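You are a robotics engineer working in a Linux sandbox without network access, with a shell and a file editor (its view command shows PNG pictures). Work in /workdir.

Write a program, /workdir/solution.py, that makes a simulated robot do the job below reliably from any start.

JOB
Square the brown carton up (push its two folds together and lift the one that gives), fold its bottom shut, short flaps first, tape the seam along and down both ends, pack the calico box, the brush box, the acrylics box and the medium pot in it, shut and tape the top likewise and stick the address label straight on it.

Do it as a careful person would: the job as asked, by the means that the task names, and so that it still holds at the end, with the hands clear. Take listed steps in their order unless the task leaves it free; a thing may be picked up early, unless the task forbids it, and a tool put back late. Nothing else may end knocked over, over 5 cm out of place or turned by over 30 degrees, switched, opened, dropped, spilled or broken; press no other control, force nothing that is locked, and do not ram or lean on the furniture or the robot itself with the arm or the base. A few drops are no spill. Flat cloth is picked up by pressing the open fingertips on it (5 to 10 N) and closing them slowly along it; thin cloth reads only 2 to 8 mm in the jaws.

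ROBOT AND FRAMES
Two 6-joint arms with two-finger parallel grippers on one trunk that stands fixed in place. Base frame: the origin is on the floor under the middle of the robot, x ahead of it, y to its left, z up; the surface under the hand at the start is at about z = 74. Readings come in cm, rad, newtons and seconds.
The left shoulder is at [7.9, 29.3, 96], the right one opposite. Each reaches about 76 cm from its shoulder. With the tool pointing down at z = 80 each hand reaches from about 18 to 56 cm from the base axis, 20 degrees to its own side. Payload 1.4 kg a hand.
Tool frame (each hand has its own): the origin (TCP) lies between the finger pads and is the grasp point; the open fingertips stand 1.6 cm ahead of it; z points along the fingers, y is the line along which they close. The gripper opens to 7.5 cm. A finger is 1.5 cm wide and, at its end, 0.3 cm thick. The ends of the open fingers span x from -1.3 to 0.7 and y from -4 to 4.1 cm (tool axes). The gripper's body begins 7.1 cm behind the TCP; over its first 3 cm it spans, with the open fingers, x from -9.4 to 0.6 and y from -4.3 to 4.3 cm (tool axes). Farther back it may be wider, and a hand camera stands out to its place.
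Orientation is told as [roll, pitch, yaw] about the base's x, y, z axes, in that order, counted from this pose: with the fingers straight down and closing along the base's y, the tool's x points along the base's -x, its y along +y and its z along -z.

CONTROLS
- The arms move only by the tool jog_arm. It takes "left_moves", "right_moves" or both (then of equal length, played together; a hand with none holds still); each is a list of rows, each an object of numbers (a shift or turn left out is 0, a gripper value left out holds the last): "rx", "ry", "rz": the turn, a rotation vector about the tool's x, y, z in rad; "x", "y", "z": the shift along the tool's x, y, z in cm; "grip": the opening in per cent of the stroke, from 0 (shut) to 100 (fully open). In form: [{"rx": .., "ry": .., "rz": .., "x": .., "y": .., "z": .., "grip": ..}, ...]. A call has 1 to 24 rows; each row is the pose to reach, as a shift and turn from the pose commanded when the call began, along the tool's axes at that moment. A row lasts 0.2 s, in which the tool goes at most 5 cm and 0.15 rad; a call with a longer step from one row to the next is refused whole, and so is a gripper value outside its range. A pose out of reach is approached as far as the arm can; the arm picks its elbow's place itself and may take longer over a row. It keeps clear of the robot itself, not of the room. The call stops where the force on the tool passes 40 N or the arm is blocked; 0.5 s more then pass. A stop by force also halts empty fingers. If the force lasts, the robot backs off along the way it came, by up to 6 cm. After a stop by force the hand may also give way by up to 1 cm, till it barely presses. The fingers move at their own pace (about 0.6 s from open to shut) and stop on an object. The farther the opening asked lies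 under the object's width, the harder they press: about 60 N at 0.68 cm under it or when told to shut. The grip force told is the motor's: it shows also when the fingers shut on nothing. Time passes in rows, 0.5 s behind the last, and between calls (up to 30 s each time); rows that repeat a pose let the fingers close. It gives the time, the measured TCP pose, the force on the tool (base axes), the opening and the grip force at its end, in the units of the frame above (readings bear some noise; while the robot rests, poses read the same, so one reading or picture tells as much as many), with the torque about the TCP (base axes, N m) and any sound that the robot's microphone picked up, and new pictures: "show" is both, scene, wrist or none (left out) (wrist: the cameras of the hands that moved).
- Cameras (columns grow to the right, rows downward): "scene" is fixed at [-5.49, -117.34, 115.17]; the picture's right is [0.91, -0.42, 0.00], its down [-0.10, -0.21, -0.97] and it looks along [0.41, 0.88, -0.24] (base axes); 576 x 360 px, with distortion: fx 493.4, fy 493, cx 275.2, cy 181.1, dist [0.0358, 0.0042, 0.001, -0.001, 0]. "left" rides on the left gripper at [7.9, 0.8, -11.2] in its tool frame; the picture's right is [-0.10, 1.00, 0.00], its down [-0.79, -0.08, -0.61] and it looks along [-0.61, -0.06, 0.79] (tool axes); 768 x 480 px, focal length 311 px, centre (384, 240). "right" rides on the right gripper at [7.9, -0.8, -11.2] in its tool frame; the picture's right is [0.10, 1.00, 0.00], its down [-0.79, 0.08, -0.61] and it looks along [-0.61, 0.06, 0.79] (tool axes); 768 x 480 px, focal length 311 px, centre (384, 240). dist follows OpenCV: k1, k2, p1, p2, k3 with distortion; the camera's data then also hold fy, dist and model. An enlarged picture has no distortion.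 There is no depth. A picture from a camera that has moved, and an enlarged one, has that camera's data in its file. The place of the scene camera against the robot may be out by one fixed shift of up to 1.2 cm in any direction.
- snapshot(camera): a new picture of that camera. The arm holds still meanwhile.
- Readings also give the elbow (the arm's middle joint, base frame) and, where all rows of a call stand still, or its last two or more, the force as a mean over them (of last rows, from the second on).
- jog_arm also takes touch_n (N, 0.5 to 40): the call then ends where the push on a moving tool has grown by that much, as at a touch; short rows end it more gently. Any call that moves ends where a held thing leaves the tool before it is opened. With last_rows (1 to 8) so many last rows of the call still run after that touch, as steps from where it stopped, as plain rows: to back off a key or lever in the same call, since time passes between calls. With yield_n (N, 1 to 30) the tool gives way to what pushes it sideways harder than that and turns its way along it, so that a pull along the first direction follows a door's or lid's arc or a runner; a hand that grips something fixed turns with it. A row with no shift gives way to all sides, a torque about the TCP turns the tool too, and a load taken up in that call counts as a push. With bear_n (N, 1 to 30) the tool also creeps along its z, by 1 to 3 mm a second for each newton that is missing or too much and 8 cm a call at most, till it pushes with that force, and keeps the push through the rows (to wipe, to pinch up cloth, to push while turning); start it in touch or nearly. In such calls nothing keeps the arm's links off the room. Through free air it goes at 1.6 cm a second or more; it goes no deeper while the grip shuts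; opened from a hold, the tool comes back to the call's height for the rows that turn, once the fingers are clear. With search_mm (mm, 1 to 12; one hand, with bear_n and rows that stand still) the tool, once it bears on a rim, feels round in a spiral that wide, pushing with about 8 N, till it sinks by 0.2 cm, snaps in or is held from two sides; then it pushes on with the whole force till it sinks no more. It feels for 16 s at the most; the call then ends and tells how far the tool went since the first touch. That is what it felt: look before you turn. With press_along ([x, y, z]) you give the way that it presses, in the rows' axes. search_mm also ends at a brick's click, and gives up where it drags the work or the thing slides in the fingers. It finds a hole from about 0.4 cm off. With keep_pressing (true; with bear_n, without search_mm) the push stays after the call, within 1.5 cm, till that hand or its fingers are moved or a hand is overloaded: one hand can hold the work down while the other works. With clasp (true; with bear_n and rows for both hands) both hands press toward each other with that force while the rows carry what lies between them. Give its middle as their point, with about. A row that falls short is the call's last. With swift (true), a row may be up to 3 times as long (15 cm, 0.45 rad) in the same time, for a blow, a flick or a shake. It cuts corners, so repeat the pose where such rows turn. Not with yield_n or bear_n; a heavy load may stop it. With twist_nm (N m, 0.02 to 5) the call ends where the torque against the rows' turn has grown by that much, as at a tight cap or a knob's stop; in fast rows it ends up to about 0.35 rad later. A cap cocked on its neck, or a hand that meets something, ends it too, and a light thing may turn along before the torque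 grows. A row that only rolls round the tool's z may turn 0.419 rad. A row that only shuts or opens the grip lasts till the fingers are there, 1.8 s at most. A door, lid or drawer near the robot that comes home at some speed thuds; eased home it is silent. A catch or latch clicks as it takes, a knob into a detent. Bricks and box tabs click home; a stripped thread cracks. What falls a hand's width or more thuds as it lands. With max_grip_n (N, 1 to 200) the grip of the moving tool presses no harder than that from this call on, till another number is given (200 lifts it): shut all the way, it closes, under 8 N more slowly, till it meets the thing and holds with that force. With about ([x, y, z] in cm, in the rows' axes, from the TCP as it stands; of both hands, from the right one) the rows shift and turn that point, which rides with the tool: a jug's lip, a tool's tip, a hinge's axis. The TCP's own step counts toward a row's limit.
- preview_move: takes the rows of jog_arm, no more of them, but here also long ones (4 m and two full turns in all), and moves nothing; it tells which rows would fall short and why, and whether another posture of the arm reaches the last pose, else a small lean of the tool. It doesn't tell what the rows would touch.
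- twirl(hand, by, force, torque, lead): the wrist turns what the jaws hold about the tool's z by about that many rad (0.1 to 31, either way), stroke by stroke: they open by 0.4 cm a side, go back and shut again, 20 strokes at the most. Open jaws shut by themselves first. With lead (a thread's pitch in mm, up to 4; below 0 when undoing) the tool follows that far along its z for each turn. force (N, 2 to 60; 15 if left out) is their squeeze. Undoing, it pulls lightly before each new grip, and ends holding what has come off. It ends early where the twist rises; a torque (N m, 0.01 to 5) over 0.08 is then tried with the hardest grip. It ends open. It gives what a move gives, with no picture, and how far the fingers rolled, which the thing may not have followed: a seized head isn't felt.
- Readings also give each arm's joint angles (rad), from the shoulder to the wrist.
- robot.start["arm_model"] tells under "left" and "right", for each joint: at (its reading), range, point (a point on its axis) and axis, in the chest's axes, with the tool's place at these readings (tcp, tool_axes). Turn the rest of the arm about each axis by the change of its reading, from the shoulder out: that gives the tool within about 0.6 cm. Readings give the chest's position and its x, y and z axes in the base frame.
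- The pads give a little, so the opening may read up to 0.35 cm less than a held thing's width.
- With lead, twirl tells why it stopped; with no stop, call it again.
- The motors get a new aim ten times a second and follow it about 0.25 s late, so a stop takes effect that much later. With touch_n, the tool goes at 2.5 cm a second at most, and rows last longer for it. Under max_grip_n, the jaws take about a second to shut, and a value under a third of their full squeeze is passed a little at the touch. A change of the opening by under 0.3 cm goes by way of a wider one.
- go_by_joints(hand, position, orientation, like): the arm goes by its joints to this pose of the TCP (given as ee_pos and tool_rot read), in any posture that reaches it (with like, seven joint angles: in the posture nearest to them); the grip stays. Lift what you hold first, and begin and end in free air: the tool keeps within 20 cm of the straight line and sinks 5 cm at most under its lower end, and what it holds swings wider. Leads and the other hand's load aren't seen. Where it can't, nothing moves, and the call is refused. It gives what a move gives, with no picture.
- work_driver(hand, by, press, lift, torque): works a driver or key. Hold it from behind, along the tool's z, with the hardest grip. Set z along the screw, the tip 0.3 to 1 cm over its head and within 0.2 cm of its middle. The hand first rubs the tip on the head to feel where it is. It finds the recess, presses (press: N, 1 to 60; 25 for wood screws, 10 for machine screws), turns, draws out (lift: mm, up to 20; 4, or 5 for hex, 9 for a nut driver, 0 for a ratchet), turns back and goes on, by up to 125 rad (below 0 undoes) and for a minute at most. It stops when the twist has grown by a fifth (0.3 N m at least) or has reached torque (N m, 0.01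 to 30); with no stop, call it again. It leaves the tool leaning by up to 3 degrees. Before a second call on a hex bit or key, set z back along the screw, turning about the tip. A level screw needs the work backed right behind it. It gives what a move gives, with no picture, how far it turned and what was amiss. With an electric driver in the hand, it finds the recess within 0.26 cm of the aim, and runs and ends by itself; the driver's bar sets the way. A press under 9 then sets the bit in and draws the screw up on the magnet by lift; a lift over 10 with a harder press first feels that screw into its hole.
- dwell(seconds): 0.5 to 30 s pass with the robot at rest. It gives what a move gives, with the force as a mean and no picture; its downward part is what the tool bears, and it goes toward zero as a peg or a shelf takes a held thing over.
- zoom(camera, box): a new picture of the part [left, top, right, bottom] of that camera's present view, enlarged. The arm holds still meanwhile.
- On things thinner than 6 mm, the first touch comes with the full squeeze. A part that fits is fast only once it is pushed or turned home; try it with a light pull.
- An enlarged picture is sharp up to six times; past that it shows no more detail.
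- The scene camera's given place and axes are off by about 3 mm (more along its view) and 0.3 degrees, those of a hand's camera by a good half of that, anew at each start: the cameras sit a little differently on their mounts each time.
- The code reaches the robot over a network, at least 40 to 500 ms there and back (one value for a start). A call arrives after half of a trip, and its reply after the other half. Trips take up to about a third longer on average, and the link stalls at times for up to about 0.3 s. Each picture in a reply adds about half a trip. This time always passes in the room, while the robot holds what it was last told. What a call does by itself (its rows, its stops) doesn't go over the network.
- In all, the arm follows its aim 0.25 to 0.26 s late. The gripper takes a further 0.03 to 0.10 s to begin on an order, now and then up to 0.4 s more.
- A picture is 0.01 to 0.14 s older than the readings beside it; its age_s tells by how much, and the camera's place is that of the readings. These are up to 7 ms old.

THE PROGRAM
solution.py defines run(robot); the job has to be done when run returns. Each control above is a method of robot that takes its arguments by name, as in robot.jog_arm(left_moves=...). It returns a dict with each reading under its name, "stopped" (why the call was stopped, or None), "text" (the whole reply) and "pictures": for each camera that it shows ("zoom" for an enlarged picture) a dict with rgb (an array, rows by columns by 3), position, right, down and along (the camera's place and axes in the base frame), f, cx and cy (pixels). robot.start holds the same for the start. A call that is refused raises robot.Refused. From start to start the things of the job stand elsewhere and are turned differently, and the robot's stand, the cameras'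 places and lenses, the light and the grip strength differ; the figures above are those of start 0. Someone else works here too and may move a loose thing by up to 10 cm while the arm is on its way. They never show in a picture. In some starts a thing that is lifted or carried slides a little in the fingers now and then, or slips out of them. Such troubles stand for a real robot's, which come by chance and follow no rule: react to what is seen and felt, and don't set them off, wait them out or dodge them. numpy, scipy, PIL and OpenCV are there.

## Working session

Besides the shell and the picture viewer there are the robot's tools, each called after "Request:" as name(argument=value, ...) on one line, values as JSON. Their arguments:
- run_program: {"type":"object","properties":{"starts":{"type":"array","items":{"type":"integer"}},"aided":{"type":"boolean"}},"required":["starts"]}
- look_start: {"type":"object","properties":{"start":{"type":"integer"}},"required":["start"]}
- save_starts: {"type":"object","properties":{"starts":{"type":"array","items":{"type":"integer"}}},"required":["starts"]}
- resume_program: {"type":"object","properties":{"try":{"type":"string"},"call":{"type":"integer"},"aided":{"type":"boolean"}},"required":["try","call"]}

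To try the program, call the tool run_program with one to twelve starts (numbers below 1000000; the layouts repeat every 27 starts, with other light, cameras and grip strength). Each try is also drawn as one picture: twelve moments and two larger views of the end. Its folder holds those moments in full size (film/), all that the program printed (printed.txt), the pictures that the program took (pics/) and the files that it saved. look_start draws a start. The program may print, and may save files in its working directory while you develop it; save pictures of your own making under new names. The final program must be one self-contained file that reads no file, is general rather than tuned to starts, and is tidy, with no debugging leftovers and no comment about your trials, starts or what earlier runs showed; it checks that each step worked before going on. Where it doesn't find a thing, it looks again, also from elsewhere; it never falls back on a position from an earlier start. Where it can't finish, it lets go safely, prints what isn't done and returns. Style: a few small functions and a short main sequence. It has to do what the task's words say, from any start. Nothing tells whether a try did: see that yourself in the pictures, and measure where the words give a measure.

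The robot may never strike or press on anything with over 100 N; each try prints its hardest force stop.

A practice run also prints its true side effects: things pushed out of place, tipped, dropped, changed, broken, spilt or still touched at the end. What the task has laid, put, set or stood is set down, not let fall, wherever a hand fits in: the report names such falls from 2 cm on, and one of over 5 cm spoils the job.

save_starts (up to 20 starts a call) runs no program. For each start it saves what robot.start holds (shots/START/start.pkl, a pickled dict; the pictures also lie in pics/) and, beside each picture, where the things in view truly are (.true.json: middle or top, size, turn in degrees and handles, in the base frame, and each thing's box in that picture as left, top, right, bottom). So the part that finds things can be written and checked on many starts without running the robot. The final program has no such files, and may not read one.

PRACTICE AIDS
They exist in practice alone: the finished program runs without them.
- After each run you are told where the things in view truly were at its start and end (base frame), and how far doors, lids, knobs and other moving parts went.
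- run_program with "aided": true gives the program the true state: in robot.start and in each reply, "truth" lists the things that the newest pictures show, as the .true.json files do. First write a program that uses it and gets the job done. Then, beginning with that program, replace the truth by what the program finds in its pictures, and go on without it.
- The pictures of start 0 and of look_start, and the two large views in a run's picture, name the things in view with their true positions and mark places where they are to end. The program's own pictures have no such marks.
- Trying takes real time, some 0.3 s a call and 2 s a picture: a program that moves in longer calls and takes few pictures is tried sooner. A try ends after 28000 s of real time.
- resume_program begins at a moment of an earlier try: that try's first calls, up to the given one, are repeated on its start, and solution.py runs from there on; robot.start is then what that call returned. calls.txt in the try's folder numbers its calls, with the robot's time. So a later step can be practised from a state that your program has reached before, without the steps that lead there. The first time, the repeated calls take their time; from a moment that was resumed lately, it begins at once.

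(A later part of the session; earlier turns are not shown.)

View /workdir/runs/128_start240/film.png

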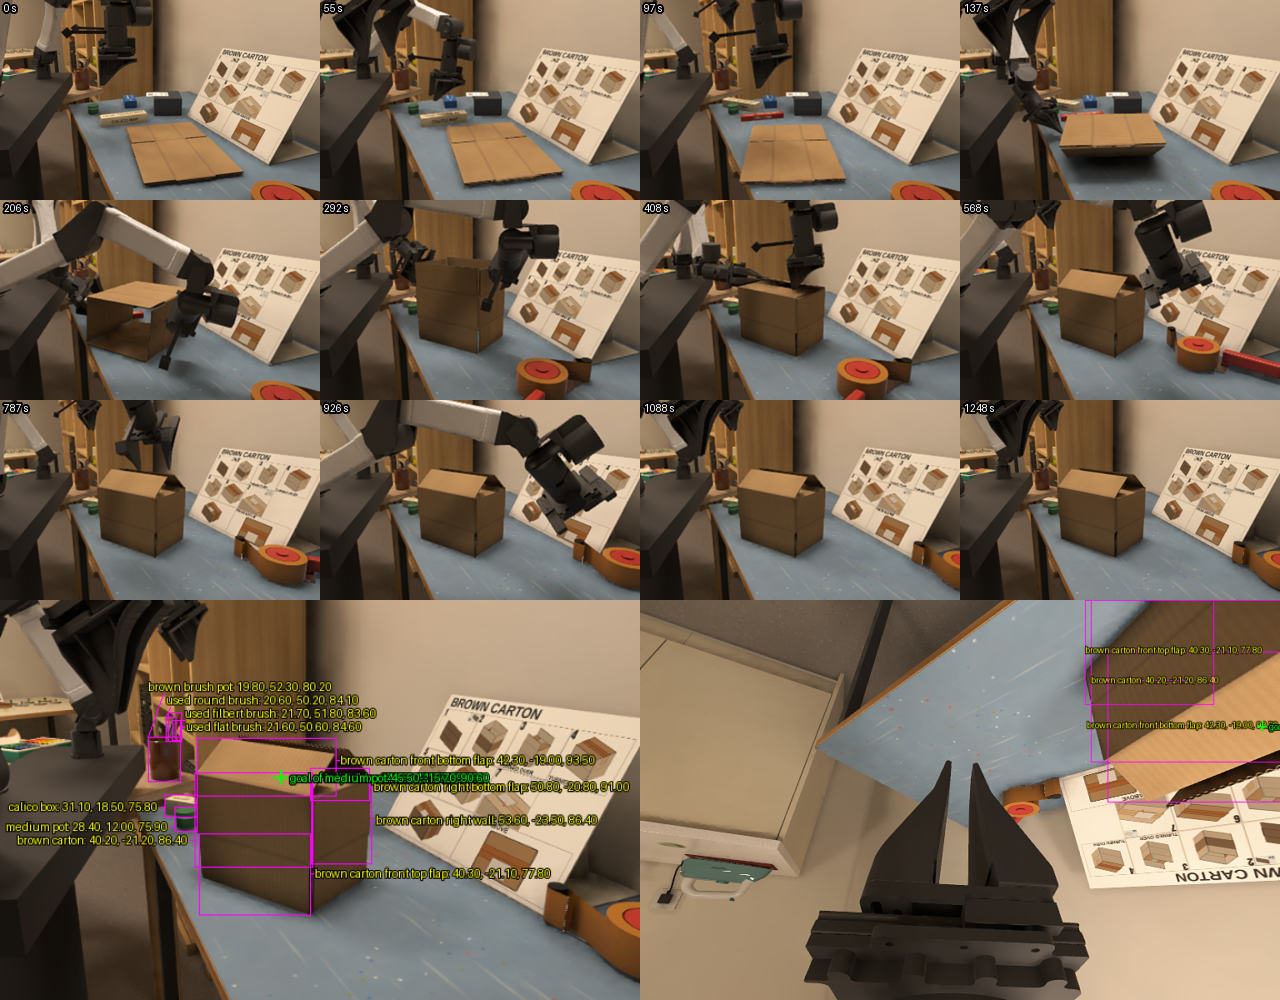

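```bash
cd /workdir && ls runs | tail -15 && wc -l src/*.py solution.py && cat runs/*128*243*/printed.txt | tail -20
```

```text
125_start222
126_start183
127_start183
128_start237
128_start238
128_start239
128_start240
128_start241
128_start242
128_start243
128_start244
128_start245
128_start246
128_start247
128_start248
   439 src/a_core.py
   163 src/b_calib.py
    20 src/c_survey.py
   144 src/d_see.py
   212 src/e_things.py
   196 src/f_bench.py
   269 src/g_square.py
   439 src/h_close.py
   150 src/i_pack.py
    39 src/j_main.py
   144 src/z_dev.py
  2073 solution.py
  4288 total
Mishap: the right flap springs open again.
Mishap: the right flap springs open again.
Mishap: the right flap springs open again.
Mishap: the right flap springs open again.
Mishap: the right flap springs open again.
Mishap: the right flap springs open again.
Mishap: the right flap springs open again.
Mishap: the right flap springs open again.
Not done: fold and tape its bottom, turn it over, pack the goods, fold and tape its top, stick the label on.
```

```bash
cd /workdir && cat src/h_close.py
```

```text
# ---------------------------------------------------------------- folding and taping

def on_flap(side, angle, up, along=0.0, out=0.35):
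    """A point by a flap, from the middle of the carton's mouth."""
    hinge = shift(7.5) if side % 2 else shift(11, 0, -0.4)
    return apply(turn('z', 90 * side) @ hinge @ turn('y', -angle), [out, along, up])


def edge_at(point, bearing, dip, back=0.0):
    """The fingers' straight edge on a point, so far back from their tips."""
    return hand_at(point, toward(bearing, dip), -UP, EDGE - back * UP)


def astride(carton, side, angle, x=-7.7, up=4.8, dip=18):
    """The jaws on both faces of a long flap."""
    sign = 2 - side
    return carton.mouth @ shift(y=7.5 * sign) @ turn('x', sign * angle) @ edge_at([x, sign * 0.17, up], 0, dip)


def against(carton, side, angle):
    """The push that folds a flap to an angle; on a long flap it also pins the carton down in the end."""
    force = np.clip((angle - min(carton.flaps[side], 60)) / 5, 0, 4.3) + side % 2 * np.interp(angle, [60, 90], [0, 4.5])
    return force * toward(carton.values[2] + 90 * side + 180, min(angle, 90))


def right_tips(carton, point, dip=63, camera_side=175):
    """The right fingertips at a point by the carton's mouth, the hand leaning across it."""
    return carton.mouth @ hand_at(point, toward(153 - dip, dip), toward(camera_side, 0), EDGE)


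def on_far_flap(carton, angle, dip=63):
    lever = np.interp(angle, [0, 30, 60, 90], [5.8, 6.4, 6.3, 5.3])   # a short one lets the soft wrist slide off
    return right_tips(carton, on_flap(FAR, angle, lever, dip / 17.5, 0.5), dip), against(carton, FAR, angle)


def on_right_flap(carton, angle, out=0.5):
    lever = np.interp(angle, [60, 90], [6.2, 4.9])
    return right_tips(carton, on_flap(RIGHT, angle, lever, 5.5, out), 82, 207), against(carton, RIGHT, angle)


def splay_long_flaps(bench):
    """Bend both long flaps a little outward, so that the short ones pass between them."""
    rig, carton, outward = bench.rig, bench.carton, 2.5 * bench.carton.pose[:3, 1]
    left = [astride(carton, LEFT, angle, *HIGH_UP) for angle in (carton.flaps[LEFT], -10, -3)]
    inside, outside = (on_right_flap(carton, angle, -0.3)[0] for angle in (carton.flaps[RIGHT] + 22, -13))
    pinch_flap(bench, left[0])
    rig.move((left[0], -4 * UP), hold=0)
    bench.visit(rig.right, inside, 0); say('inside','l','r')
    rig.move((left[1], outward - 4 * UP), (outside, -outward), speed=4, hold=3); say('splay','l','r')
    rig.move((left[2], FREE), (inside, FREE), speed=5); say('back','l','r')
    carton.jammed = False
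    release_flap(bench)


def check_folded(bench, arm):
    bench.carton.jammed = arm.lag > 2.5
    require(not bench.carton.jammed, 'a short flap does not fold')


def crease_far_flap(bench):
    """Bend the far short flap in with the right hand, while two left fingers back the carton and keep it square."""
    rig, carton, rest = bench.rig, bench.carton, bench.carton.flaps[FAR]
    back = carton.mouth @ hand_at([-11.35, 2.5, -1], toward(0, 30), -UP)
    bench.travel(back @ shift(z=-3), on_far_flap(carton, rest - 22)[0], jaws=(7.5, 0))
    rig.settle(*HANDS, tries=1)
    rig.move(back, on_far_flap(carton, rest)[0], speed=6, hold=0)
    way = [on_far_flap(carton, angle) for angle in np.linspace(rest, 112, 12)[1:]]
    rig.move(rig.left.bracing(way, 0.9), way, speed=5, hold=3); say('far','l','r')
    check_folded(bench, rig.right)
    rig.move([(back @ shift(z=-3), FREE)] * 2, lift_off(rig.right, 6), hold=0)
    carton.flaps[FAR] = 60


def fold_short_flaps(bench):
    """Fold the near flap with the left jaws astride the right long one, the right hand backing; then the far flap."""
    rig, carton = bench.rig, bench.carton
    way = [(carton.mouth @ shift(*on_flap(NEAR, angle, 4.8, 4, 0.6)) @ turn('x', -carton.flaps[RIGHT] / 2)
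            @ edge_at([0, -3.25, 0], angle / 10 - 4, 30), against(carton, NEAR, angle))
           for angle in (-25, *range(-5, 96, 10))]
    bench.travel(way[0][0], right_tips(carton, [13.3, -3, -1.5], 75, 190), jaws=(6.5, 0))
    rig.move(way[1], right_tips(carton, [11.5, -3, -1.5], 75, 190), speed=6); say('back','l','r')
    rig.move(way[2:], rig.right.bracing(way[2:], 0.9), speed=6); say('near','l','r')
    check_folded(bench, rig.left)
    bench.visit(rig.right, on_far_flap(carton, 45, 82)[0], 0)
    rig.move(right=[on_far_flap(carton, angle, 82) for angle in (60, 75, 95)], speed=8); say('both','l','r')


def roll_right_flap(bench):
    """Roll the left hand over the finger that holds the near flap, so that the other one bends the right flap in."""
    rig, carton = bench.rig, bench.carton

    def fork(roll, width, tip=(-6.8, -5.7, 0.2), dip=24, press=4.5):
        """Upright, the inner fingertip has to keep out of the gap beside the near flap."""
        return carton.mouth @ shift(*tip) @ turn('x', -roll) @ edge_at([0, -width / 2, 0], 0, dip), -press * UP
    rig.move(fork(12, 5.7), speed=7, grips=dict(left=5.7), hold=0); say('fork','l')
    rig.move([fork(*step) for step in np.linspace((16, 5.3), (64, 0.2), 10)], speed=7, grips=dict(left=[5.3, 0.2])); say(f'roll {rig.left.width}','l','r')
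    rig.move([fork(64, 2.5, press=1), fork(57, 5, (-6.6, -2.7, 2), 0, 0)], speed=7, grips=dict(left=[1.5, 5]), hold=0); say('tip','l')
    rig.move([fork(30, 5, tip, 14, 0) for tip in ((-7.7, -1.4, 2.7), (-14, -1.4, 2.7), (-14, -1.4, 9))], speed=9, hold=0); say('off','l')
    rig.move(right=lift_off(rig.right, 7), speed=10); say('free')
    carton.flaps[[FAR, NEAR, RIGHT]] = 82, 82, 24


def crease_long_flap(bench, side, press):
    """Bend the long flap in the left jaws so far that it stays half shut, and let go of it."""
    rig, carton = bench.rig, bench.carton
    rig.move([(astride(carton, side, angle), -press * UP) for angle in np.linspace(carton.flaps[side], 78, 14)], speed=8); say('77','l','r')
    rig.move([(astride(carton, side, angle), FREE) for angle in range(70, 39, -5)], speed=8)
    rig.grip(left=4.5); say('open','l')
    rig.move([astride(carton, side, 40, -14), shift(z=6) @ astride(carton, side, 10, -14)], hold=0); say('off','l')
    carton.flaps[side] = 40


def crease_right_flap(bench):
    """Take the right long flap high up, draw the carton back to its stand by it, and crease it."""
    carton = bench.carton
    require(short_flaps_in(carton), 'the right flap does not stay over the short ones')
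    pinch_flap(bench, astride(carton, RIGHT, carton.flaps[RIGHT]))
    carton.values[:3] = bench.stand
    crease_long_flap(bench, RIGHT, 4.5)


def short_flaps_in(carton):
    return np.all(carton.flaps[[FAR, NEAR, RIGHT]] > [65, 65, 17])


def held_shut(bench, arm, flaps):
    """Check that a hand's fingertips rest on the right long flap, and that this lies level."""
    carton = bench.carton
    carton.flaps[:] = flaps
    bench.locate(carton, looks=2)
    tip = apply(inv(carton.mouth) @ arm.pose, EDGE); print('   tip',_v(tip))
    require(np.all(np.abs(tip - [0, -3.2, 0.35]) < [10, 3.7, 1]) and carton.flaps[RIGHT] > 75, 'the flaps are not held shut')


def press_right_flap(bench, rest):
    """Press the right long flap shut against the left hand's hold on the carton."""
    rig, carton = bench.rig, bench.carton
    bench.visit(rig.right, on_right_flap(carton, rest, 2.2)[0], 0)
    way = [on_right_flap(carton, angle) for angle in np.linspace(rest, 92, 6)[1:]]
    rig.move(rig.left.bracing(way), way, speed=6); say('first','l','r')


def fold_long_flaps(bench):
    """Hold the carton by its left long flap and press the right one shut; then crease the left one."""
    rig, carton, flaps = bench.rig, bench.carton, bench.carton.flaps
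    require(flaps[RIGHT] > 27, 'the right flap springs open again')
    pinch_flap(bench, astride(carton, LEFT, flaps[LEFT]))
    rig.move((astride(carton, LEFT, flaps[LEFT]), -5 * UP), hold=0)
    press_right_flap(bench, flaps[RIGHT])
    crease_long_flap(bench, LEFT, 2.5)
    carton.creased = carton.stance
    held_shut(bench, rig.right, (90, 40, 90, 90))


def fold_flaps(bench):
    """Bend in those of the four flaps that are not bent in yet."""
    carton = bench.carton
    if carton.jammed:
        splay_long_flaps(bench)
    for tolerance in (2.2, 3):
        if carton.stance == BOTTOM_UP and not short_flaps_in(carton) and abs(carton.values[3] - 90) > tolerance:
            next_lift(bench, False)   # the two left fingers set its end square
    if carton.flaps[FAR] < 50:
        crease_far_flap(bench)
    if not short_flaps_in(carton):
        fold_short_flaps(bench)
        roll_right_flap(bench)
        bench.locate(carton, carton.forms()[2:3])
    if carton.flaps[RIGHT] < 34:
        crease_right_flap(bench)
        bench.locate(carton)
    fold_long_flaps(bench)


def bar_long_flaps(bench):
    """Press the left long flap shut with the left fingers laid across both, and take the right hand off."""
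    rig, K = bench.rig, bench.carton.mouth

    def bar(angle, press=0, above=0):
        bearing = np.interp(angle, [35, 80], [-50, -72])
        return K @ edge_at(on_flap(LEFT, angle, 7.5) + above * UP, bearing, 8, 2.4), -press * UP
    bench.visit(rig.left, bar(33, 0, 3)[0], 1)
    rig.move([bar(33, 0, 1), bar(45, 1)], speed=6, hold=0); say('52','l')
    if rig.right in rig.free_arms():
        press_right_flap(bench, 50)
    rig.move([bar(52, 4), bar(60, 5), bar(70, 5), bar(80, 8), bar(90, 8)], speed=6); say('90','l','r')
    rig.move(right=lift_off(rig.right, 4))
    held_shut(bench, rig.left, 90)


def swivel_needed(bench, place):
    """By how much the tape gun has to be turned at a place for the right hand to reach its handle."""
    gun = bench.gun

    def cost(by):
        swept = [apply(on_table(*gun.swivelled(place, share * by)), gun.foot()) for share in np.linspace(0.3, 1, 8)]
        return abs(by) * (1 + max(2 - bench.clearance(np.concatenate(swept), gun), 0))
    for by in sorted(range(-208, 209, 8), key=cost):
        if bench.holds(gun, on_table(*gun.swivelled(place, by)), [bench.rig.right], gun.styles()):
            return by + 15 * np.sign(by)
    raise Unfinished('the tape gun is out of reach')


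def swivel_gun(bench, by):
    """Turn the tape gun where it lies, with the fingertips at the end of its handle."""
    rig, gun, side = bench.rig, bench.gun, np.sign(by)

    def peg(share, off, z):
        end, middle = apply(on_table(*gun.swivelled(gun.values, share * by)), [[x, side * off - 1.7, z] for x in (-13, -9)])
        point = end if np.hypot(*(end - rig.right.base)[:2]) < 68 else middle
        outward = heading(point - rig.right.base)
        return hand_at(point, toward(outward, 48), toward(outward - 90 * side, 0))
    bench.visit(rig.right, peg(0, 4.8, 7), 0)
    rig.move(right=[peg(0, 4.8, 2), *(peg(s, 2, 2) for s in np.linspace(0, 1, 11)), peg(1, 4.8, 2), peg(1, 4.8, 7)], speed=7)
    gun.values = gun.swivelled(gun.values, by)
    bench.locate(gun)


def face_gun(bench):
    if by := swivel_needed(bench, bench.gun.values):
        swivel_gun(bench, by)


def roll_gun(bench):
    """Roll the fallen tape gun by its handle till it tips onto its next side."""
    rig, gun, arm = bench.rig, bench.gun, bench.rig.right

    def rolled(angle, height):
        T = on_table(*plan[2]) @ turn('x', angle - 90 * gun.quarters) @ inv(gun.rest)
        return shift(z=TABLE + height - apply(T, gun.bulk()[1])[:, 2].min()) @ T @ arm.grasp
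    face_gun(bench)
    plan = bench.plan(gun, bench.places(gun, (56, -48, -44), [0], bench.others(gun), 5))
    require(plan, 'there is no room to turn the tape gun over')
    take(bench, gun, arm, plan[1])
    rig.swing(right=rolled(0, 2), over=3)
    last = (82, 56)[gun.quarters % 2]
    rig.move(right=[rolled(last / 2, 1.5), rolled(last, 1), rolled(last, 0)], speed=7)
    arm.hold(None)
    rig.grip(right=7)
    rig.move(right=[shift(z=z) @ arm.fk(arm.goal) @ shift(z=-8) for z in (0, 6)], speed=7)
    gun.values = plan[2]
    bench.locate(gun, looks=3)


def right_gun(bench):
    """Find the tape gun, and get it to lie on its plate; gives its pose."""
    bench.locate(bench.gun)
    for _ in range(5):
        if not bench.gun.quarters:
            return bench.gun.pose
        roll_gun(bench)
    raise Unfinished('the tape gun does not turn over')


def ready_gun(bench):
    """Lay the tape gun so that the right hand can take it the way that it tapes; gives that grasp."""
    gun, arm = bench.gun, bench.rig.right
    grasp, kept = gun.grasp(180, 0, 20), [space((-12, 21), (-20, 8), bench.stand)] + bench.others(gun)
    if arm.ik(right_gun(bench) @ grasp)[1] < -0.03 or kept[0].distance(apply(gun.pose, gun.foot())) < -3:
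        face_gun(bench)
        places = bench.places(gun, (58, -50, 48), range(-12, 25, 6), kept)
        require(carry(bench, gun, (place for place in places if reaches(arm, on_table(*place) @ grasp))),
                'the tape gun cannot be laid ready')
    return grasp


def take_gun(bench):
    """Take the tape gun for taping, and see how it sits in the hand."""
    gun, arm = bench.gun, bench.rig.right
    for _ in range(3):
        grasp = ready_gun(bench)
        with contextlib.suppress(Unfinished):
            take(bench, gun, arm, grasp)
            arm.hold(gun, inv(gun.pose) @ arm.pose)
            if gun.stays(bench.rig.look('right')):
                return
            let_go(bench.rig, arm, 3)
    raise Unfinished('the tape gun cannot be taken')


def put_gun_back(bench):
    gun, place = bench.gun, bench.gun_place
    if not close(right_gun(bench), on_table(*place), 2.5, 12):
        face_gun(bench)
        by = swivel_needed(bench, place)
        carry(bench, gun, bench.places(gun, gun.swivelled(place, by), (0, -8, 8), bench.others(gun), 0.5))
        if by:
            swivel_gun(bench, wrap(place[2] - gun.values[2]))
    require(close(gun.pose, on_table(*place), 4, 22), 'the tape gun is not back in its place')


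class Roller:
    """Leads the roller of the held tape gun: x runs along the seam, z is the height over it."""

    def __init__(self, bench):
        self.rig, self.arm, self.grasp = bench.rig, bench.rig.right, bench.rig.right.grasp
        self.K = bench.carton.mouth @ shift(0, 0.45, 0.35)   # the gun's weight bends the wrist aside
        self.arm.tip = apply(inv(self.grasp), Gun.ROLLER)

    @property
    def place(self):
        return apply(inv(self.K) @ self.arm.pose, self.arm.tip)[::2]

    def stage(self, x, z, tilt, push_x=0.0, push_z=0.0):
        away = np.interp(x, [-12.3, -10.5], [8, 0])   # from the left elbow
        T = self.K @ shift(x, 0, z) @ turn('x', 90 + away) @ turn('z', tilt - 90) @ shift(*-Gun.ROLLER)
        return T @ self.grasp, self.K[:3, :3] @ [push_x, 0, push_z]

    def roll(self, *steps, braced=False, speed=3, hold=0):
        """Take the roller through steps; a bracing left hand pushes back."""
        way = [self.stage(*step) for step in steps]
        self.rig.move(self.rig.left.bracing(way) if braced else None, way, speed=speed, hold=hold); say(_v(steps[-1]),'r')
        return self.place

    def roll_to(self, x, z, tilt, push_x=0.0, push_z=0.0, **options):
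        """Bring the roller to a place, making up for the soft arm's lag; pressed on, it does not roll back."""
        aim, pressed = np.array([x, z], float), np.abs([push_x, push_z]) > 1
        ahead = aim - self.place
        for _ in range(4):
            lag = (x, z) - self.roll((*aim, tilt, push_x, push_z), hold=1, **options)
            require(np.abs(lag).max() < 3.6, 'the tape gun ran off the carton')
            lag *= ~pressed & ((lag * ahead > 0) | ~pressed.any())
            if np.abs(lag).max() < 0.5:
                break
            aim += 0.6 * lag
        return self.place

    def raising_way(self):
        """The way that turns the gun from lying to upright, with its nose just over the table."""
        def held(x, y, bearing, pitch):
            T = self.K @ shift(x, y) @ turn('z', bearing) @ turn('y', pitch) @ shift(-3.7, -1, -2.9)
            return shift(z=TABLE + 3 - apply(T, [15.4, 0, 0])[2]) @ T @ self.grasp
        return [held(*step) for step in ((27, -16, 110, 26), (24, -17, 135, 42), (23, -18, 160, 53),
                                         (23, -17, 210, 62), (24, -10, 255, 74), (25, -1, 270, 82))]

    def up_far_end(self):
        self.roll((17, -5, 10), (14.5, -5, 8), speed=10)
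        self.roll((12.6, -5, 5))
        wall = self.roll_to(12.7, -5, 5, -5, braced=True)[0]
        self.roll_to(wall, -0.8, 5, -5, braced=True)
        self.roll((wall, -0.8, 5), (wall, 2.4, 2), braced=True)
        self.K = self.K @ shift(wall - 12.65)

    def line_up(self, press_on, aside):
        """Past a corner the roller lays tape only in line with the strip: try to both sides till the tape is heard."""
        K = self.K
        for more in (0, -0.8, 0.8, 0):
            self.K, self.rig.heard = K @ shift(y=aside + more), ''
            surface = press_on()
            if 'rip' in self.rig.heard or G.get('dry'):
                break
        return surface

    def press_on_top(self):
        self.roll_to(8.9, 2.3, 0)
        x, top = self.roll((9, 1, 0), hold=2)
        return self.roll((x, top, 0, -0.3, -7), hold=2)[1]

    def press_on_near_end(self):
        self.roll_to(-13.8, -2, 47)
        wall = self.roll((-12.5, -2.2, 47), hold=2)[0]
        return min(self.roll_to(wall, -1.7, 47, 6)[0], wall + 1.3)   # the carton may slide

    def along_seam(self):
        top = self.line_up(self.press_on_top, -0.25)
        top = self.roll_to(5.7, top, 10, -0.5, -7)[1]
        self.rig.move(lift_off(self.rig.left, 4) + [self.K @ edge_at([0, 9, 3], -68, 33)])
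        for x, tilt in ((-2, 25), (-7.5, 38), (-9.6, 42)):
            top = self.roll_to(x, top, tilt, -0.8, -7.5, speed=4)[1]
        return top

    def brace(self):
        """Pin the carton with the left hand against the roller's push, as hard as the arm allows."""
        T = self.K @ edge_at([1, 4.5, 0], -62, 37)
        self.rig.move([shift(z=2) @ T, T, (T, -8 * UP)], speed=8, hold=0)
        for press in (11.5, 10.5, 9.5, 8.5):
            self.rig.move((T, self.K[:3, :3] @ [-0.24 * press, 0, -press]), speed=8); say('brace','l')
            if not self.rig.reply['stopped']:
                break

    def down_near_end(self, top):
        self.roll((*self.place, 42), (-11.5, top + 0.3, 45), (-13.5, top, 47))
        self.brace()
        wall = self.line_up(self.press_on_near_end, -0.45)
        self.roll_to(wall, -5.6, 47, 6); shot('down',self.K[:3,3],18)
        self.roll((wall, -5.3, 47, 2), (wall - 0.4, -5.3, 28, 2), (wall - 2.4, -5, 28), speed=4)


def run_tape(bench):
    """Roll the tape up the far end, along the seam and down the near end, and cut it there."""
    rig, arm, roller = bench.rig, bench.rig.right, Roller(bench)
    raising = roller.raising_way()
    rig.move(right=lift_off(arm, 3.5) + raising, speed=12, hold=0)
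    with contextlib.suppress(Unfinished):
        roller.up_far_end()
        roller.down_near_end(roller.along_seam())
    x, z = roller.place
    rig.move(lift_off(rig.left, 5), [(arm.pose, FREE), roller.stage(1.08 * x, 6, 20 - 0.7 * x)], speed=10)
    bench.travel(PARK['left'])
    roller.roll((17, 6, 25), (20, 3, 10), speed=18)
    rig.move(right=raising[::-1] + [shift(z=5) @ bench.gun.pose @ roller.grasp], speed=12, hold=0)
    require(arm.load, 'the tape gun slipped out of the fingers')


def taped(bench):
    """Look at the seam and at both ends; tells whether all marks on them are under tape."""
    rig, carton = bench.rig, bench.carton
    bench.locate(carton)
    K, above = carton.mouth, bench.view
    far, near = (bench.look_at(arm, apply(K, [x, 0, -3]), distance, 40, carton.values[2] + bearing)
                 for arm, x, distance, bearing in ((rig.right, 17, 28, 115), (rig.left, -11, 35, -8)))
    seam = [max(tape_contrast(view, K, x) for view in (above, near, far)) for x in np.linspace(-9.8, 9.4, 12)]
    shaded = [tape_contrast(far, K, 11.35, z) for z in (-1.7, -3.2)]
    lit = [tape_contrast(near, K, -11.35, z) for z in (-1.7, -3.2, -4.7)]
    print('tape',_v(np.array(seam+shaded+lit)*100,0)); far.info = near.info = 'carton', carton.values.copy(), carton.stance, True; keep('end',far); keep('endl',near)
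    covered = min(seam) > 0.33 and min(lit) > 0.15 and min(shaded) > 0.05 or G.get('dry')
    if not covered:
        carton.find([above, far, near], 2, carton.forms())   # the low views show how far the flaps have sprung open
    return covered


def close_carton(bench, stance):
    """Stand the carton with an open end up, fold that shut and tape it."""
    creased = bench.carton.creased == stance
    if creased and taped(bench):
        return
    stand_carton(bench, stance)
    ready_gun(bench)
    bench.locate(bench.carton)
    stand_carton(bench, stance); checkpoint(f'stand{stance}')
    if not creased:
        fold_flaps(bench)
    bar_long_flaps(bench); checkpoint(f'fold{stance}')
    take_gun(bench)
    run_tape(bench)
    put_down(bench, bench.rig.right, bench.gun.values)
    require(taped(bench), 'the tape does not cover the seam and both ends')
```

```bash
cd /workdir && cat src/f_bench.py src/j_main.py
```

```text
# ---------------------------------------------------------------- the bench: looking, finding room and carrying

class Bench:
    """The things on the table, and where there is room between them."""
    CORNER = np.array([0, -90, TABLE])

    def __init__(self, rig):
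        views = survey(rig)
        self.rig, self.carton, self.gun, self.label, self.goods = rig, Carton(), Gun(), Label(), goods()
        self.things = [self.carton, self.gun, self.label] + self.goods
        for thing in [thing for thing in self.things if not thing.find(views, 50)]:
            self.locate(thing)
        self.gun_place, self.lowered = self.gun.values.copy(), None
        votes, seen = chart(views, ['table'], shift(*self.CORNER), (100, 150), 1)
        self.bare = np.uint8(votes > 0.3 * seen + 0.2)
        for thing in self.things:
            paint(self.bare, (apply(thing.pose, thing.foot()) - self.CORNER)[:, :2], 1)
        self.bare = cv2.erode(cv2.dilate(cv2.medianBlur(self.bare, 3), np.ones((13, 13))), np.ones((15, 15)))

    @property
    def stand(self):
        return self.stands[self.carton.stance > BOTTOM_UP]

    def is_bare(self, points):
        columns, rows = np.clip((points[:, :2] - self.CORNER[:2]).round(), 0, [99, 149]).astype(int).T
        return self.bare[rows, columns]

    def bears(self, place):
        return self.is_bare(place[:2] + lattice((-4, 0, 4), (-4, 0, 4))).any()

    def travel(self, left=None, right=None, jaws=(None, None)):
        """Take the hands over all things to poses or postures, and set their jaws on the way."""
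        top = max(solid[:, 2].max() for thing in self.things for solid in thing.bulk())
        grips = {hand: np.repeat([arm.width, width], 2)
                 for (hand, arm), width in zip(self.rig.arms.items(), jaws) if width is not None}
        self.rig.swing(left, right, over=top + 2.5, grips=grips, hold=3)

    def visit(self, arm, end, width=7.5):
        """Take one hand somewhere, and the other out of its way."""
        ends = {other.hand: PARK[other.hand] for other in self.rig.free_arms()}
        self.travel(**{**ends, arm.hand: end}, jaws=[width if hand == arm.hand else None for hand in HANDS])

    def look_at(self, arm, *vantage):
        self.visit(arm, arm.vantage(*vantage, obstacles=self.things))
        self.view = self.rig.look(arm.hand)
        return self.view

    def locate(self, thing, *forms, looks=1, first=None):
        """Look at a thing; where it is not seen, look again from elsewhere, and then at what was most like it."""
        thing.hunch = last = thing.values
        for reaches in ((12, 20, 50), (50, 50)):
            x, y, *_ = thing.hunch if self.bears(thing.hunch) else last
            target, views = np.array([x, y, TABLE + 0.7 * thing.bulk()[0][:, 2].max()]), []
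            arms = sorted(self.rig.free_arms(), key=lambda arm: (arm is not first) * np.linalg.norm(arm.base - target))
            for k, reach in enumerate(reaches):
                arm, bearing, back = arms[-(k % 2)], None, k + 2 * (self.rig.right not in arms)
                if k == 1 and np.linalg.norm(arm.base - target) > 78:
                    arm, bearing = arms[0], heading(target - arms[0].base) + 35 * arms[0].side
                views.append(self.look_at(arm, target, (36, 42, 46, 48, 46)[back], (60, 50, 40, 45, 30)[back], bearing))
                for skipped in range(len(views) - looks + 1):
                    if thing.find(views[skipped:], reach, *forms) and self.bears(thing.values):
                        return thing.pose if np.hypot(*(thing.values - last)[:2]) < 13 else self.locate(thing, *forms)
                    thing.values = last
        raise Unfinished(f'the {thing.name} is not to be found')

    def clearance(self, points, ignored):
        return min(thing.distance(points) for thing in self.others(ignored))

    def others(self, thing):
        return [other for other in self.things if other is not thing]

    def places(self, thing, wish, turns, others, margin=1.5, reach=30):
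        """Places on the bare table that keep clear of others, the nearest to the wished one first."""
        steps = np.arange(-reach, reach + 1, 1.5)
        changes, foot = lattice(steps, steps, turns), thing.foot()
        for values in wish + changes[np.argsort(np.linalg.norm(changes * [1, 1, 0.15], axis=1))]:
            points = apply(on_table(*values), foot)
            if self.is_bare(points).all() and all(other.distance(points) > margin for other in others):
                yield values

    def holds(self, thing, T, arms, styles):
        """The arms and styles of grasp that can take a thing at a pose, best first, each with its cost."""
        options = []
        for arm, (style, cost) in itertools.product(arms, styles.items()):
            tool = T @ thing.grasp(*style)
            if reaches(arm, tool):
                hand = np.r_[arm.outline(tool, thing.size[1] + thing.slack), apply(tool, hull(7.5) - 9 * UP)]
                room = min(self.clearance(hand, thing), self.carton.distance(hand) - 0.8)
                cost += 8 * max(1 - room, 0) + max(6.5 - arm.body_room(tool), 0) + 0.2 * abs(arm.ik(tool)[0][5])
                options.append((cost, arm, style))
        return sorted(options, key=lambda option: option[0])

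    def plan(self, thing, places):
        """An arm and a grasp that take a thing to one of the first places, or None."""
        options = self.holds(thing, thing.pose, self.rig.free_arms(), thing.styles())
        options = [(arm, thing.grasp(*style)) for cost, arm, style in options if cost < options[0][0] + 4][:60]
        for place in itertools.islice(places, 400):
            for arm, grasp in options:
                T = on_table(*place) @ grasp
                if reaches(arm, T, 6.5) and self.clearance(arm.outline(T, thing.size[1] + 2), thing) > 1.2:
                    return arm, grasp, place
        return None


def reaches(arm, T, room=4.5):
    farther = shift(*toward(heading(T[:3, 3] - arm.base), 0) + 4 * UP)
    return (arm.ik(T)[1] > 0.05 and arm.ik(farther @ T)[1] > -0.03
            and all(arm.body_room(T @ shift(z=-back)) > room for back in (0, 9)))


def take(bench, thing, arm, grasp):
    """Grip a thing, watching it on the way down."""
    rig, hand, expected, moved = bench.rig, arm.hand, thing.pose, f'the {thing.name} is no longer where it was'
    width = thing.size[1] + thing.slack
    grasp = shift(z=max(0.5 - apply(grasp, hull(width))[:, 2].min(), 0)) @ grasp
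    bench.visit(arm, arm.within_reach(expected @ grasp @ shift(z=-9), 0.2))
    require(thing.find([rig.look(hand)], 4, 0.45) and close(expected, thing.pose, 3, 12), moved)
    rig.move(**{hand: thing.pose @ grasp @ shift(z=-4)}, grips={hand: width}, hold=2)
    rig.settle(hand, tries=2)
    require(thing is bench.gun or thing.stays(rig.look(hand)), moved)
    rig.move(**{hand: thing.pose @ grasp}, speed=5)
    rig.settle(hand, within=0.35, tries=1)
    rig.grip(thing.grip_force, **{hand: 0})
    arm.hold(thing, shift(z=arm.pose[2, 3] - TABLE - grasp[2, 3]) @ grasp)
    arm.check_load()


def lift_off(arm, height):
    """The way that eases a hand's push and raises it."""
    return [(shift(z=z) @ arm.fk(arm.goal), FREE) for z in (0, height)]


def let_go(rig, arm, slack):
    width = arm.load.size[1] + slack
    arm.hold(None)
    rig.move(**{arm.hand: (arm.fk(arm.goal), FREE)}, grips={arm.hand: [0, 0, width, width]}, hold=4)
    rig.move(**{arm.hand: lift_off(arm, 5)}, hold=0)


def put_down(bench, arm, place):
    """Carry the held thing to a place on the table, as low as the other things allow."""
    rig, thing, T = bench.rig, arm.load, on_table(*place) @ arm.grasp
    for lift in (3, 5.5, 7.5, 10, 14, 20):
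        if all(bench.clearance(apply(arm.fk(q), arm.extent()), thing) > 1.6 for q in arm.route(T, lift)[4:-4]):
            break
    rig.swing(**{arm.hand: shift(z=3) @ T}, over=lift)
    rig.move(**{arm.hand: [shift(z=0.8) @ T, shift(z=0.2) @ T, (T, -(0.5 + 0.7 * thing.weight) * UP)]}, speed=8)
    require(place is thing.values or arm.pose[2, 3] < T[2, 3] + 0.9, f'the {thing.name} does not come down')
    let_go(rig, arm, 2)
    thing.values = np.array(place)


def carry(bench, thing, places):
    """Carry a thing to the first of some places that a hand can serve; tells whether there was one."""
    if plan := bench.plan(thing, places):
        arm, grasp, place = plan
        take(bench, thing, arm, grasp)
        put_down(bench, arm, place)
        bench.locate(thing)
    return bool(plan)


def set_aside(bench, thing, kept):
    """Move a thing out of some spaces, toward the left arm."""
    bench.locate(thing)
    wish = np.r_[thing.values[:2] + 8 * unit(bench.rig.left.base[:2] - thing.values[:2]), thing.values[2]]
    require(carry(bench, thing, bench.places(thing, wish, range(-90, 91, 15), kept + bench.others(thing), 2)),
            f'the {thing.name} cannot be moved out of the way')


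def free_hands(bench):
    """Draw the empty hands back and park them, then put down what is held where it came from."""
    rig = bench.rig

    def relax():
        rig.left.relax()
        rig.right.relax()

    def draw_back():
        rig.move(**{arm.hand: [arm.pose] * 4 + [shift(z=1) @ arm.pose @ shift(z=-3)] for arm in rig.free_arms()},
                 grips={arm.hand: arm.width + 1.2 for arm in rig.free_arms()}, speed=6)

    def park():
        bench.travel(**{arm.hand: PARK[arm.hand] for arm in rig.free_arms()})

    def lay_down():
        for arm in rig.arms.values():
            if arm.load:
                put_down(bench, arm, arm.load.values)
    for step in (relax, draw_back, park, lay_down, lay_down, park):
        try:
            step()
        except Unfinished:
            relax()


# ---------------------------------------------------------------- the job

JOB = {'make room': make_room,
       'square the carton up': square_up,
       'fold and tape its bottom': lambda bench: close_carton(bench, BOTTOM_UP),
       'turn it over': turn_over,
       'pack the goods': pack_goods,
       'fold and tape its top': lambda bench: close_carton(bench, UPRIGHT),
       'stick the label on': stick_label}


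def persevere(bench, step):
    """Do a step; after a mishap, free the hands, look again and go on. Tells whether it got done."""
    for attempt in range(8):
        try:
            if attempt:
                bench.locate(bench.carton, bench.carton.forms(), looks=2)
            step(bench)
            return True
        except (Unfinished, bench.rig.robot.Refused) as mishap:
            print(f'Mishap: {mishap}.'); note_mishap()
            free_hands(bench)
    return False


def run(robot):
    undone = list(JOB)
    try:
        bench = Bench(Rig(robot))
        while undone and persevere(bench, JOB[undone[0]]):
            undone.pop(0)
        if not persevere(bench, put_gun_back):
            undone.append('put the tape gun back')
        bench.travel(**PARK)
    except (Unfinished, robot.Refused) as trouble:
        print(f'Stopped: {trouble}.')
    print(f'Not done: {", ".join(undone)}.' if undone else 'The carton is packed, taped and labelled.')
```

```bash
cd /workdir && cat src/e_things.py src/c_survey.py
```

```text
# ---------------------------------------------------------------- the things of the job

class Thing:
    """A rigid thing on the table: the prisms that show its colours, and its x, y and bearing."""
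    weight, grip_force, slack = 1.0, 30, 1.6

    def __init__(self, name, colours, solids, symmetry=180, values=(45, -15, 0)):
        self.name, self.colours, self.solids, self.symmetry = name, colours, solids, symmetry
        self.size = np.r_[np.ptp(solids[0], axis=0)[:2], solids[0][:, 2].max()]
        self.values, self.widths = np.array(values, float), self.size[1:] - 0.1

    @property
    def pose(self):
        return on_table(*self.values[:3])

    def shape(self, values):
        return [apply(on_table(*values), solid) for solid in self.solids]

    def bulk(self):
        return self.solids

    def foot(self):
        return np.concatenate([lattice(*np.linspace(s.min(0), s.max(0), 7).T[:2], [0]) for s in self.bulk()])

    def distance(self, points):
        local = apply(inv(self.pose), points)
        return min(np.maximum(s.min(0) - 9 * UP - local, local - s.max(0)).max(-1).min() for s in self.bulk())

    def grasp(self, bearing=0, along=0, lean=0, side=0):
        """The tool's pose in the thing's frame."""
        tips = turn('z', bearing) @ shift(along, 0, max(self.size[2] - 2.7, 0.6))
        return tips @ turn('x', side) @ turn('y', lean) @ DOWN @ shift(*-TIP)

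    def styles(self):
        """The ways to grasp it, each with how awkward it is."""
        slack = min(self.size[0] / 2 - 2.2, 5)
        options = itertools.product(range(0, 360, max(self.symmetry, 20)), {slack * k / 2 for k in range(-2, 3)},
                                    range(-30, 31, 10), (0, -12, 12))
        return {style: np.abs(style) @ [0, 0.4, 0.07, 0.2] for style in options}

    def slices(self):
        levels = {z for solid in self.solids for z in solid[:, 2]}
        return [(z, [solid[solid[:, 2] == z] for solid in self.solids if z in solid[:, 2]]) for z in levels]

    def fits(self, views, reach):
        bearings = self.values[2] + wrap(np.arange(0, self.symmetry, 6), self.symmetry)
        colours = self.colours + ['card'] * (reach < 6 and 'cream' in self.colours)   # cream in the hand's shadow
        guesses = self.values, np.array(spot(views, colours, self.slices(), self.values, reach, bearings))
        return [fit(views[-4:], colours, self.shape, guess, np.array([1, 1, 6]), 0.6) for guess in guesses]

    def find(self, views, reach, least=0.6):
        """Search so far round its last place; tells whether it is there."""
        return self.accept(self.fits(views, reach), least)

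    def stays(self, view):
        """Whether a close view, which shows only a part of it, still has it in its place."""
        twin = copy.copy(self)
        return twin.find([view], 5, 0.36) and close(self.pose, twin.pose, 2, 12)

    def accept(self, fits, least=0.6):
        self.hunch, support = max(fits, key=lambda found: found[1])
        if support > least:
            self.values = self.hunch
        return support > least


class Gun(Thing):
    ROLLER = np.array([14.15, -5.05, 2.75])
    weight, grip_force, slack = 4.0, 200, 3.6

    def __init__(self, values=(55, -45, 0), quarters=0):
        """A fall may leave it rolled by some quarter turns about its handle."""
        height, pitch = ((2.9, 0), (6.85, 22), (2.5, 2), (2.9, 7))[quarters]
        self.rest = shift(0, -1.7, height) @ turn('y', -pitch) @ turn('x', -90 * quarters) @ shift(0, 1.7, -2.9)
        handle = block((-15.35, -6.3 if quarters else -3.4), (-2.8, -0.6), (1.1, 4.7))
        roll, roller = drum(3.7, 1.0, 5.3, (0.3, 5.3)), drum(*self.ROLLER[:2], 1.25, (0.3, 5.3))
        shown = ([drum(3.7, 1.0, 3.6, (5.2, 5.4))], [roller, roll], [roll[roll[:, 1] > 0.5]], [roll])[quarters]
        super().__init__('tape gun', ['red', 'tape'][:1 + quarters], [apply(self.rest, part) for part in [handle] + shown],
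                         360, values)
        self.quarters, self.widths = quarters, (2.3, 3.6)[quarters % 2]

    def bulk(self):
        return [apply(self.rest, part) for part in (block((-15.35, -3.4), (-2.8, -0.6), (1.1, 4.7)),
                                                    drum(3.7, 1.0, 5.3, (0, 5.8)), block((6, 15.4), (-6.3, -1), (0, 5.4)))]

    def slices(self):
        return [(solid[:, 2].mean(), [solid]) for solid in self.solids] if self.quarters else super().slices()

    def find(self, views, reach, least=0.6):
        """It takes three views to be sure that it has fallen on another side."""
        if len(views) < 4 and reach > (6 if self.quarters else 12):
            supports = [max(support for _, support in Gun(self.values, k).fits(views, reach)) for k in range(4)]
            quarters = np.argmax(supports) * (max(supports) > 0.4)
            if quarters not in (0, self.quarters) and len(views) < 3:
                return False
            self.__init__(self.values, quarters)
        return super().find(views, reach, least / (1.5 if self.quarters else 1))

    def grasp(self, bearing=0, along=0, lean=0, side=0):
        return shift(along - 5.5, -1.7, 2.6) @ turn('y', -lean) @ turn('z', bearing) @ DOWN

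    def styles(self):
        options = itertools.product([-4] if self.quarters else (-0.5, -2, -4), range(20, 56, 5))
        return {(0, along, lean): abs(lean - 30) / 15 - along for along, lean in options}

    @staticmethod
    def swivelled(place, by):
        """Its place after a turn about its heavy end."""
        return np.r_[apply(on_table(*place) @ shift(4) @ turn('z', by), [-4, 0, 0])[:2], place[2] + by]


class Label(Thing):
    def __init__(self):
        super().__init__('address label', ['white'], [block((-4.5, 4.5), (-3, 3), (7.42, 7.52))])

    def bulk(self):
        return self.solids + [block((-2.1, 9.7), (-6, 6), (0, 7.5))]


FAR, LEFT, NEAR, RIGHT = range(4)
FLAT, BOTTOM_UP, ON_ITS_SIDE, UPRIGHT, TIPPED_OVER = range(5)


class Carton(Thing):
    """The carton: x, y and bearing of its middle, then its form: the angles of its walls and four flaps, its stance.

    Its x runs along its length, away from the left arm. The four flaps are the bottom's till that is turned down."""

    def __init__(self):
        self.name, self.colours = 'carton', ['card', 'tape']
        self.jammed = False   # whether a short flap has met a long one
        self.creased = None   # the stance in which all four flaps have been bent in
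        self.values = np.r_[45.0, -20.0, -90.0, 2.0, np.zeros(4), FLAT]

    @property
    def flaps(self):
        return self.values[4:8]

    @property
    def stance(self):
        return round(self.values[8])

    @property
    def mouth(self):
        """The frame between the long flaps' upper hinges."""
        return self.body(self.values) @ shift(z=4.8)

    def body(self, values):
        """The frame in the middle of the walls, with its z toward the four flaps."""
        stance = round(values[8])
        height = {BOTTOM_UP: 12.4, UPRIGHT: 5.15}.get(stance, 0.35 + 7.5 * np.sin(np.radians(values[3])))
        return on_table(*values[:3]) @ shift(z=height) @ turn('x', (90, 0, 90, 0, -90)[stance])

    def axle(self, offset):
        """A level frame along its length, so far off the middle of its walls."""
        return pose(self.body(self.values)[:3, 3], self.pose[:3, :3]) @ shift(*offset)

    def form_in(self, stance):
        """Its form once it is turned into a stance."""
        if self.stance in (FLAT, stance):
            return *self.values[3:8], stance
        return 90, *[90 * (stance == BOTTOM_UP)] * 4, stance

    def forms(self):
        """The forms that it may have after a mishap."""
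        if self.stance == FLAT:
            return [(walls, 0, 0, 0, 0, FLAT) for walls in (2, 25, 50, 75, 105)]
        flaps = (0, 0, 0, 0), (62, 0, 0, 0), (62, 0, 50, 0), (85, 0, 85, 30), (87, 36, 87, 50)
        if self.creased == self.stance:
            flaps = (87, 48, 87, 52), (90, 90, 90, 90)
        return [(self.values[3], *angles, self.stance) for angles in flaps if self.stance % 2]

    def shape(self, values):
        across, solids, others = 7.5 * toward(values[3], 0), [], 90 * (round(values[8]) > BOTTOM_UP)
        for side, middle in enumerate(([11, 0, 0], across, [-11, 0, 0], -across)):
            half, rim, bearing = (11, 4.8, 90 * side) if side % 2 else (7.5, 4.45, values[3] + 90 * side - 90)
            wall = self.body(values) @ shift(*middle) @ turn('z', bearing)
            solids.append(apply(wall, block((0, 0.35), (-half, half), (-rim, rim))))
            for end, angle in ((0, values[4 + side]), (180, others)):
                hinge = wall @ turn('x', end) @ shift(z=rim) @ turn('y', -angle)
                solids.append(apply(hinge, block((0, 0.35), (0.3 - half, half - 0.3), (0, 7.5))))
        return solids

    def bulk(self):
        length, width = np.abs(7.5 * toward(self.values[3], 0)[:2]) + (11.35, 0.35)
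        if self.stance % 2 == 0:
            return [block((-length, length), (-12.3, 12.3), (0, 2 * width))]
        top = self.mouth[2, 3] - TABLE + max(7.5 * np.cos(np.radians(self.flaps)).max(), 0.35)
        return [block((-length, length), (-width, width), (0, top))]

    def find(self, views, reach, forms=()):
        """Search round its last place, in its last form and in others."""
        doubt = (3, 8) if self.stance % 2 else (8, 0.1)
        spread = np.r_[1.5, 1.5, 6, np.repeat(doubt, (1, 4)), 0.1]
        bearings, fits = self.values[2] + np.arange(-3, 3.1, 0.4) * min(reach, 15), []
        for form in (self.values[3:], *forms):
            parts = np.array(self.shape(np.r_[0, 0, 0, form])) - TABLE * UP
            place = spot(views if form[0] < 12 else views[-1:], self.colours, [(parts[..., 2].mean(), parts)],
                         self.values, reach, bearings)
            for blur in (1.8, 0.9):
                fits.append(fit(views[-4:], self.colours, self.shape, np.r_[place, form], spread, blur))
                place = fits[-1][0][:3]
        return self.accept(fits)


def goods():
    return [Thing('calico box', ['cream', 'white'], [block((-8.5, 8.5), (-2, 2), (3.5, 3.6))]),
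            Thing('brush box', ['red'], [block((-8.25, 8.25), (-1.5, 1.5), (0, 2))]),
            Thing('acrylics box', ['blue'], [block((-5, 5), (-2.6, 2.6), (0, 3.4))]),
            Thing('medium pot', ['green'], [drum(0, 0, 2.2, (0, 3.8))], 6)]


SURVEY = {'left': [[0.21, -0.39, 2.58, 0.19, 1.08, 0.49], [-0.14, -0.49, 2.1, 1.19, 0.86, 0.14],
                   [0.91, -0.3, 1.88, 1.25, 2.25, 0.07], [1.14, -0.61, 2.64, 0.71, 2.29, -0.9],
                   [0.48, 0.34, 1.12, 1.43, 1.8, -1.06]],
          'right': [[0.4, 0.45, 1.16, 1.39, 1.44, 0.19], [0.94, -0.56, 2.48, 0.68, 2.34, 0.11],
                    [-0.09, -1.0, 2.5, 1.01, 1.18, -1.67], [-0.35, -0.1, 2.27, 1.23, 0.59, -1.22],
                    [-0.27, 0.26, 1.86, 1.34, 1.0, -0.25]]}
OVERVIEW = {'left': [[40, 22, TABLE], [45, 4, TABLE]], 'right': [[50, -24, TABLE], [60, -52, TABLE]]}


def survey(rig):
    """Look at the table from several postures and calibrate the arms on these pictures."""
    views = [View(rig.robot.start['pictures'][hand], rig.arms[hand]) for hand in HANDS]
    postures = [SURVEY[hand] + [rig.arms[hand].vantage(point, 42) for point in OVERVIEW[hand]] for hand in HANDS]
    for left, right in zip(*postures):
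        rig.swing(left, right, hold=4)
        views += [rig.look(hand) for hand in HANDS]
    calibrate(views)
    return views
```

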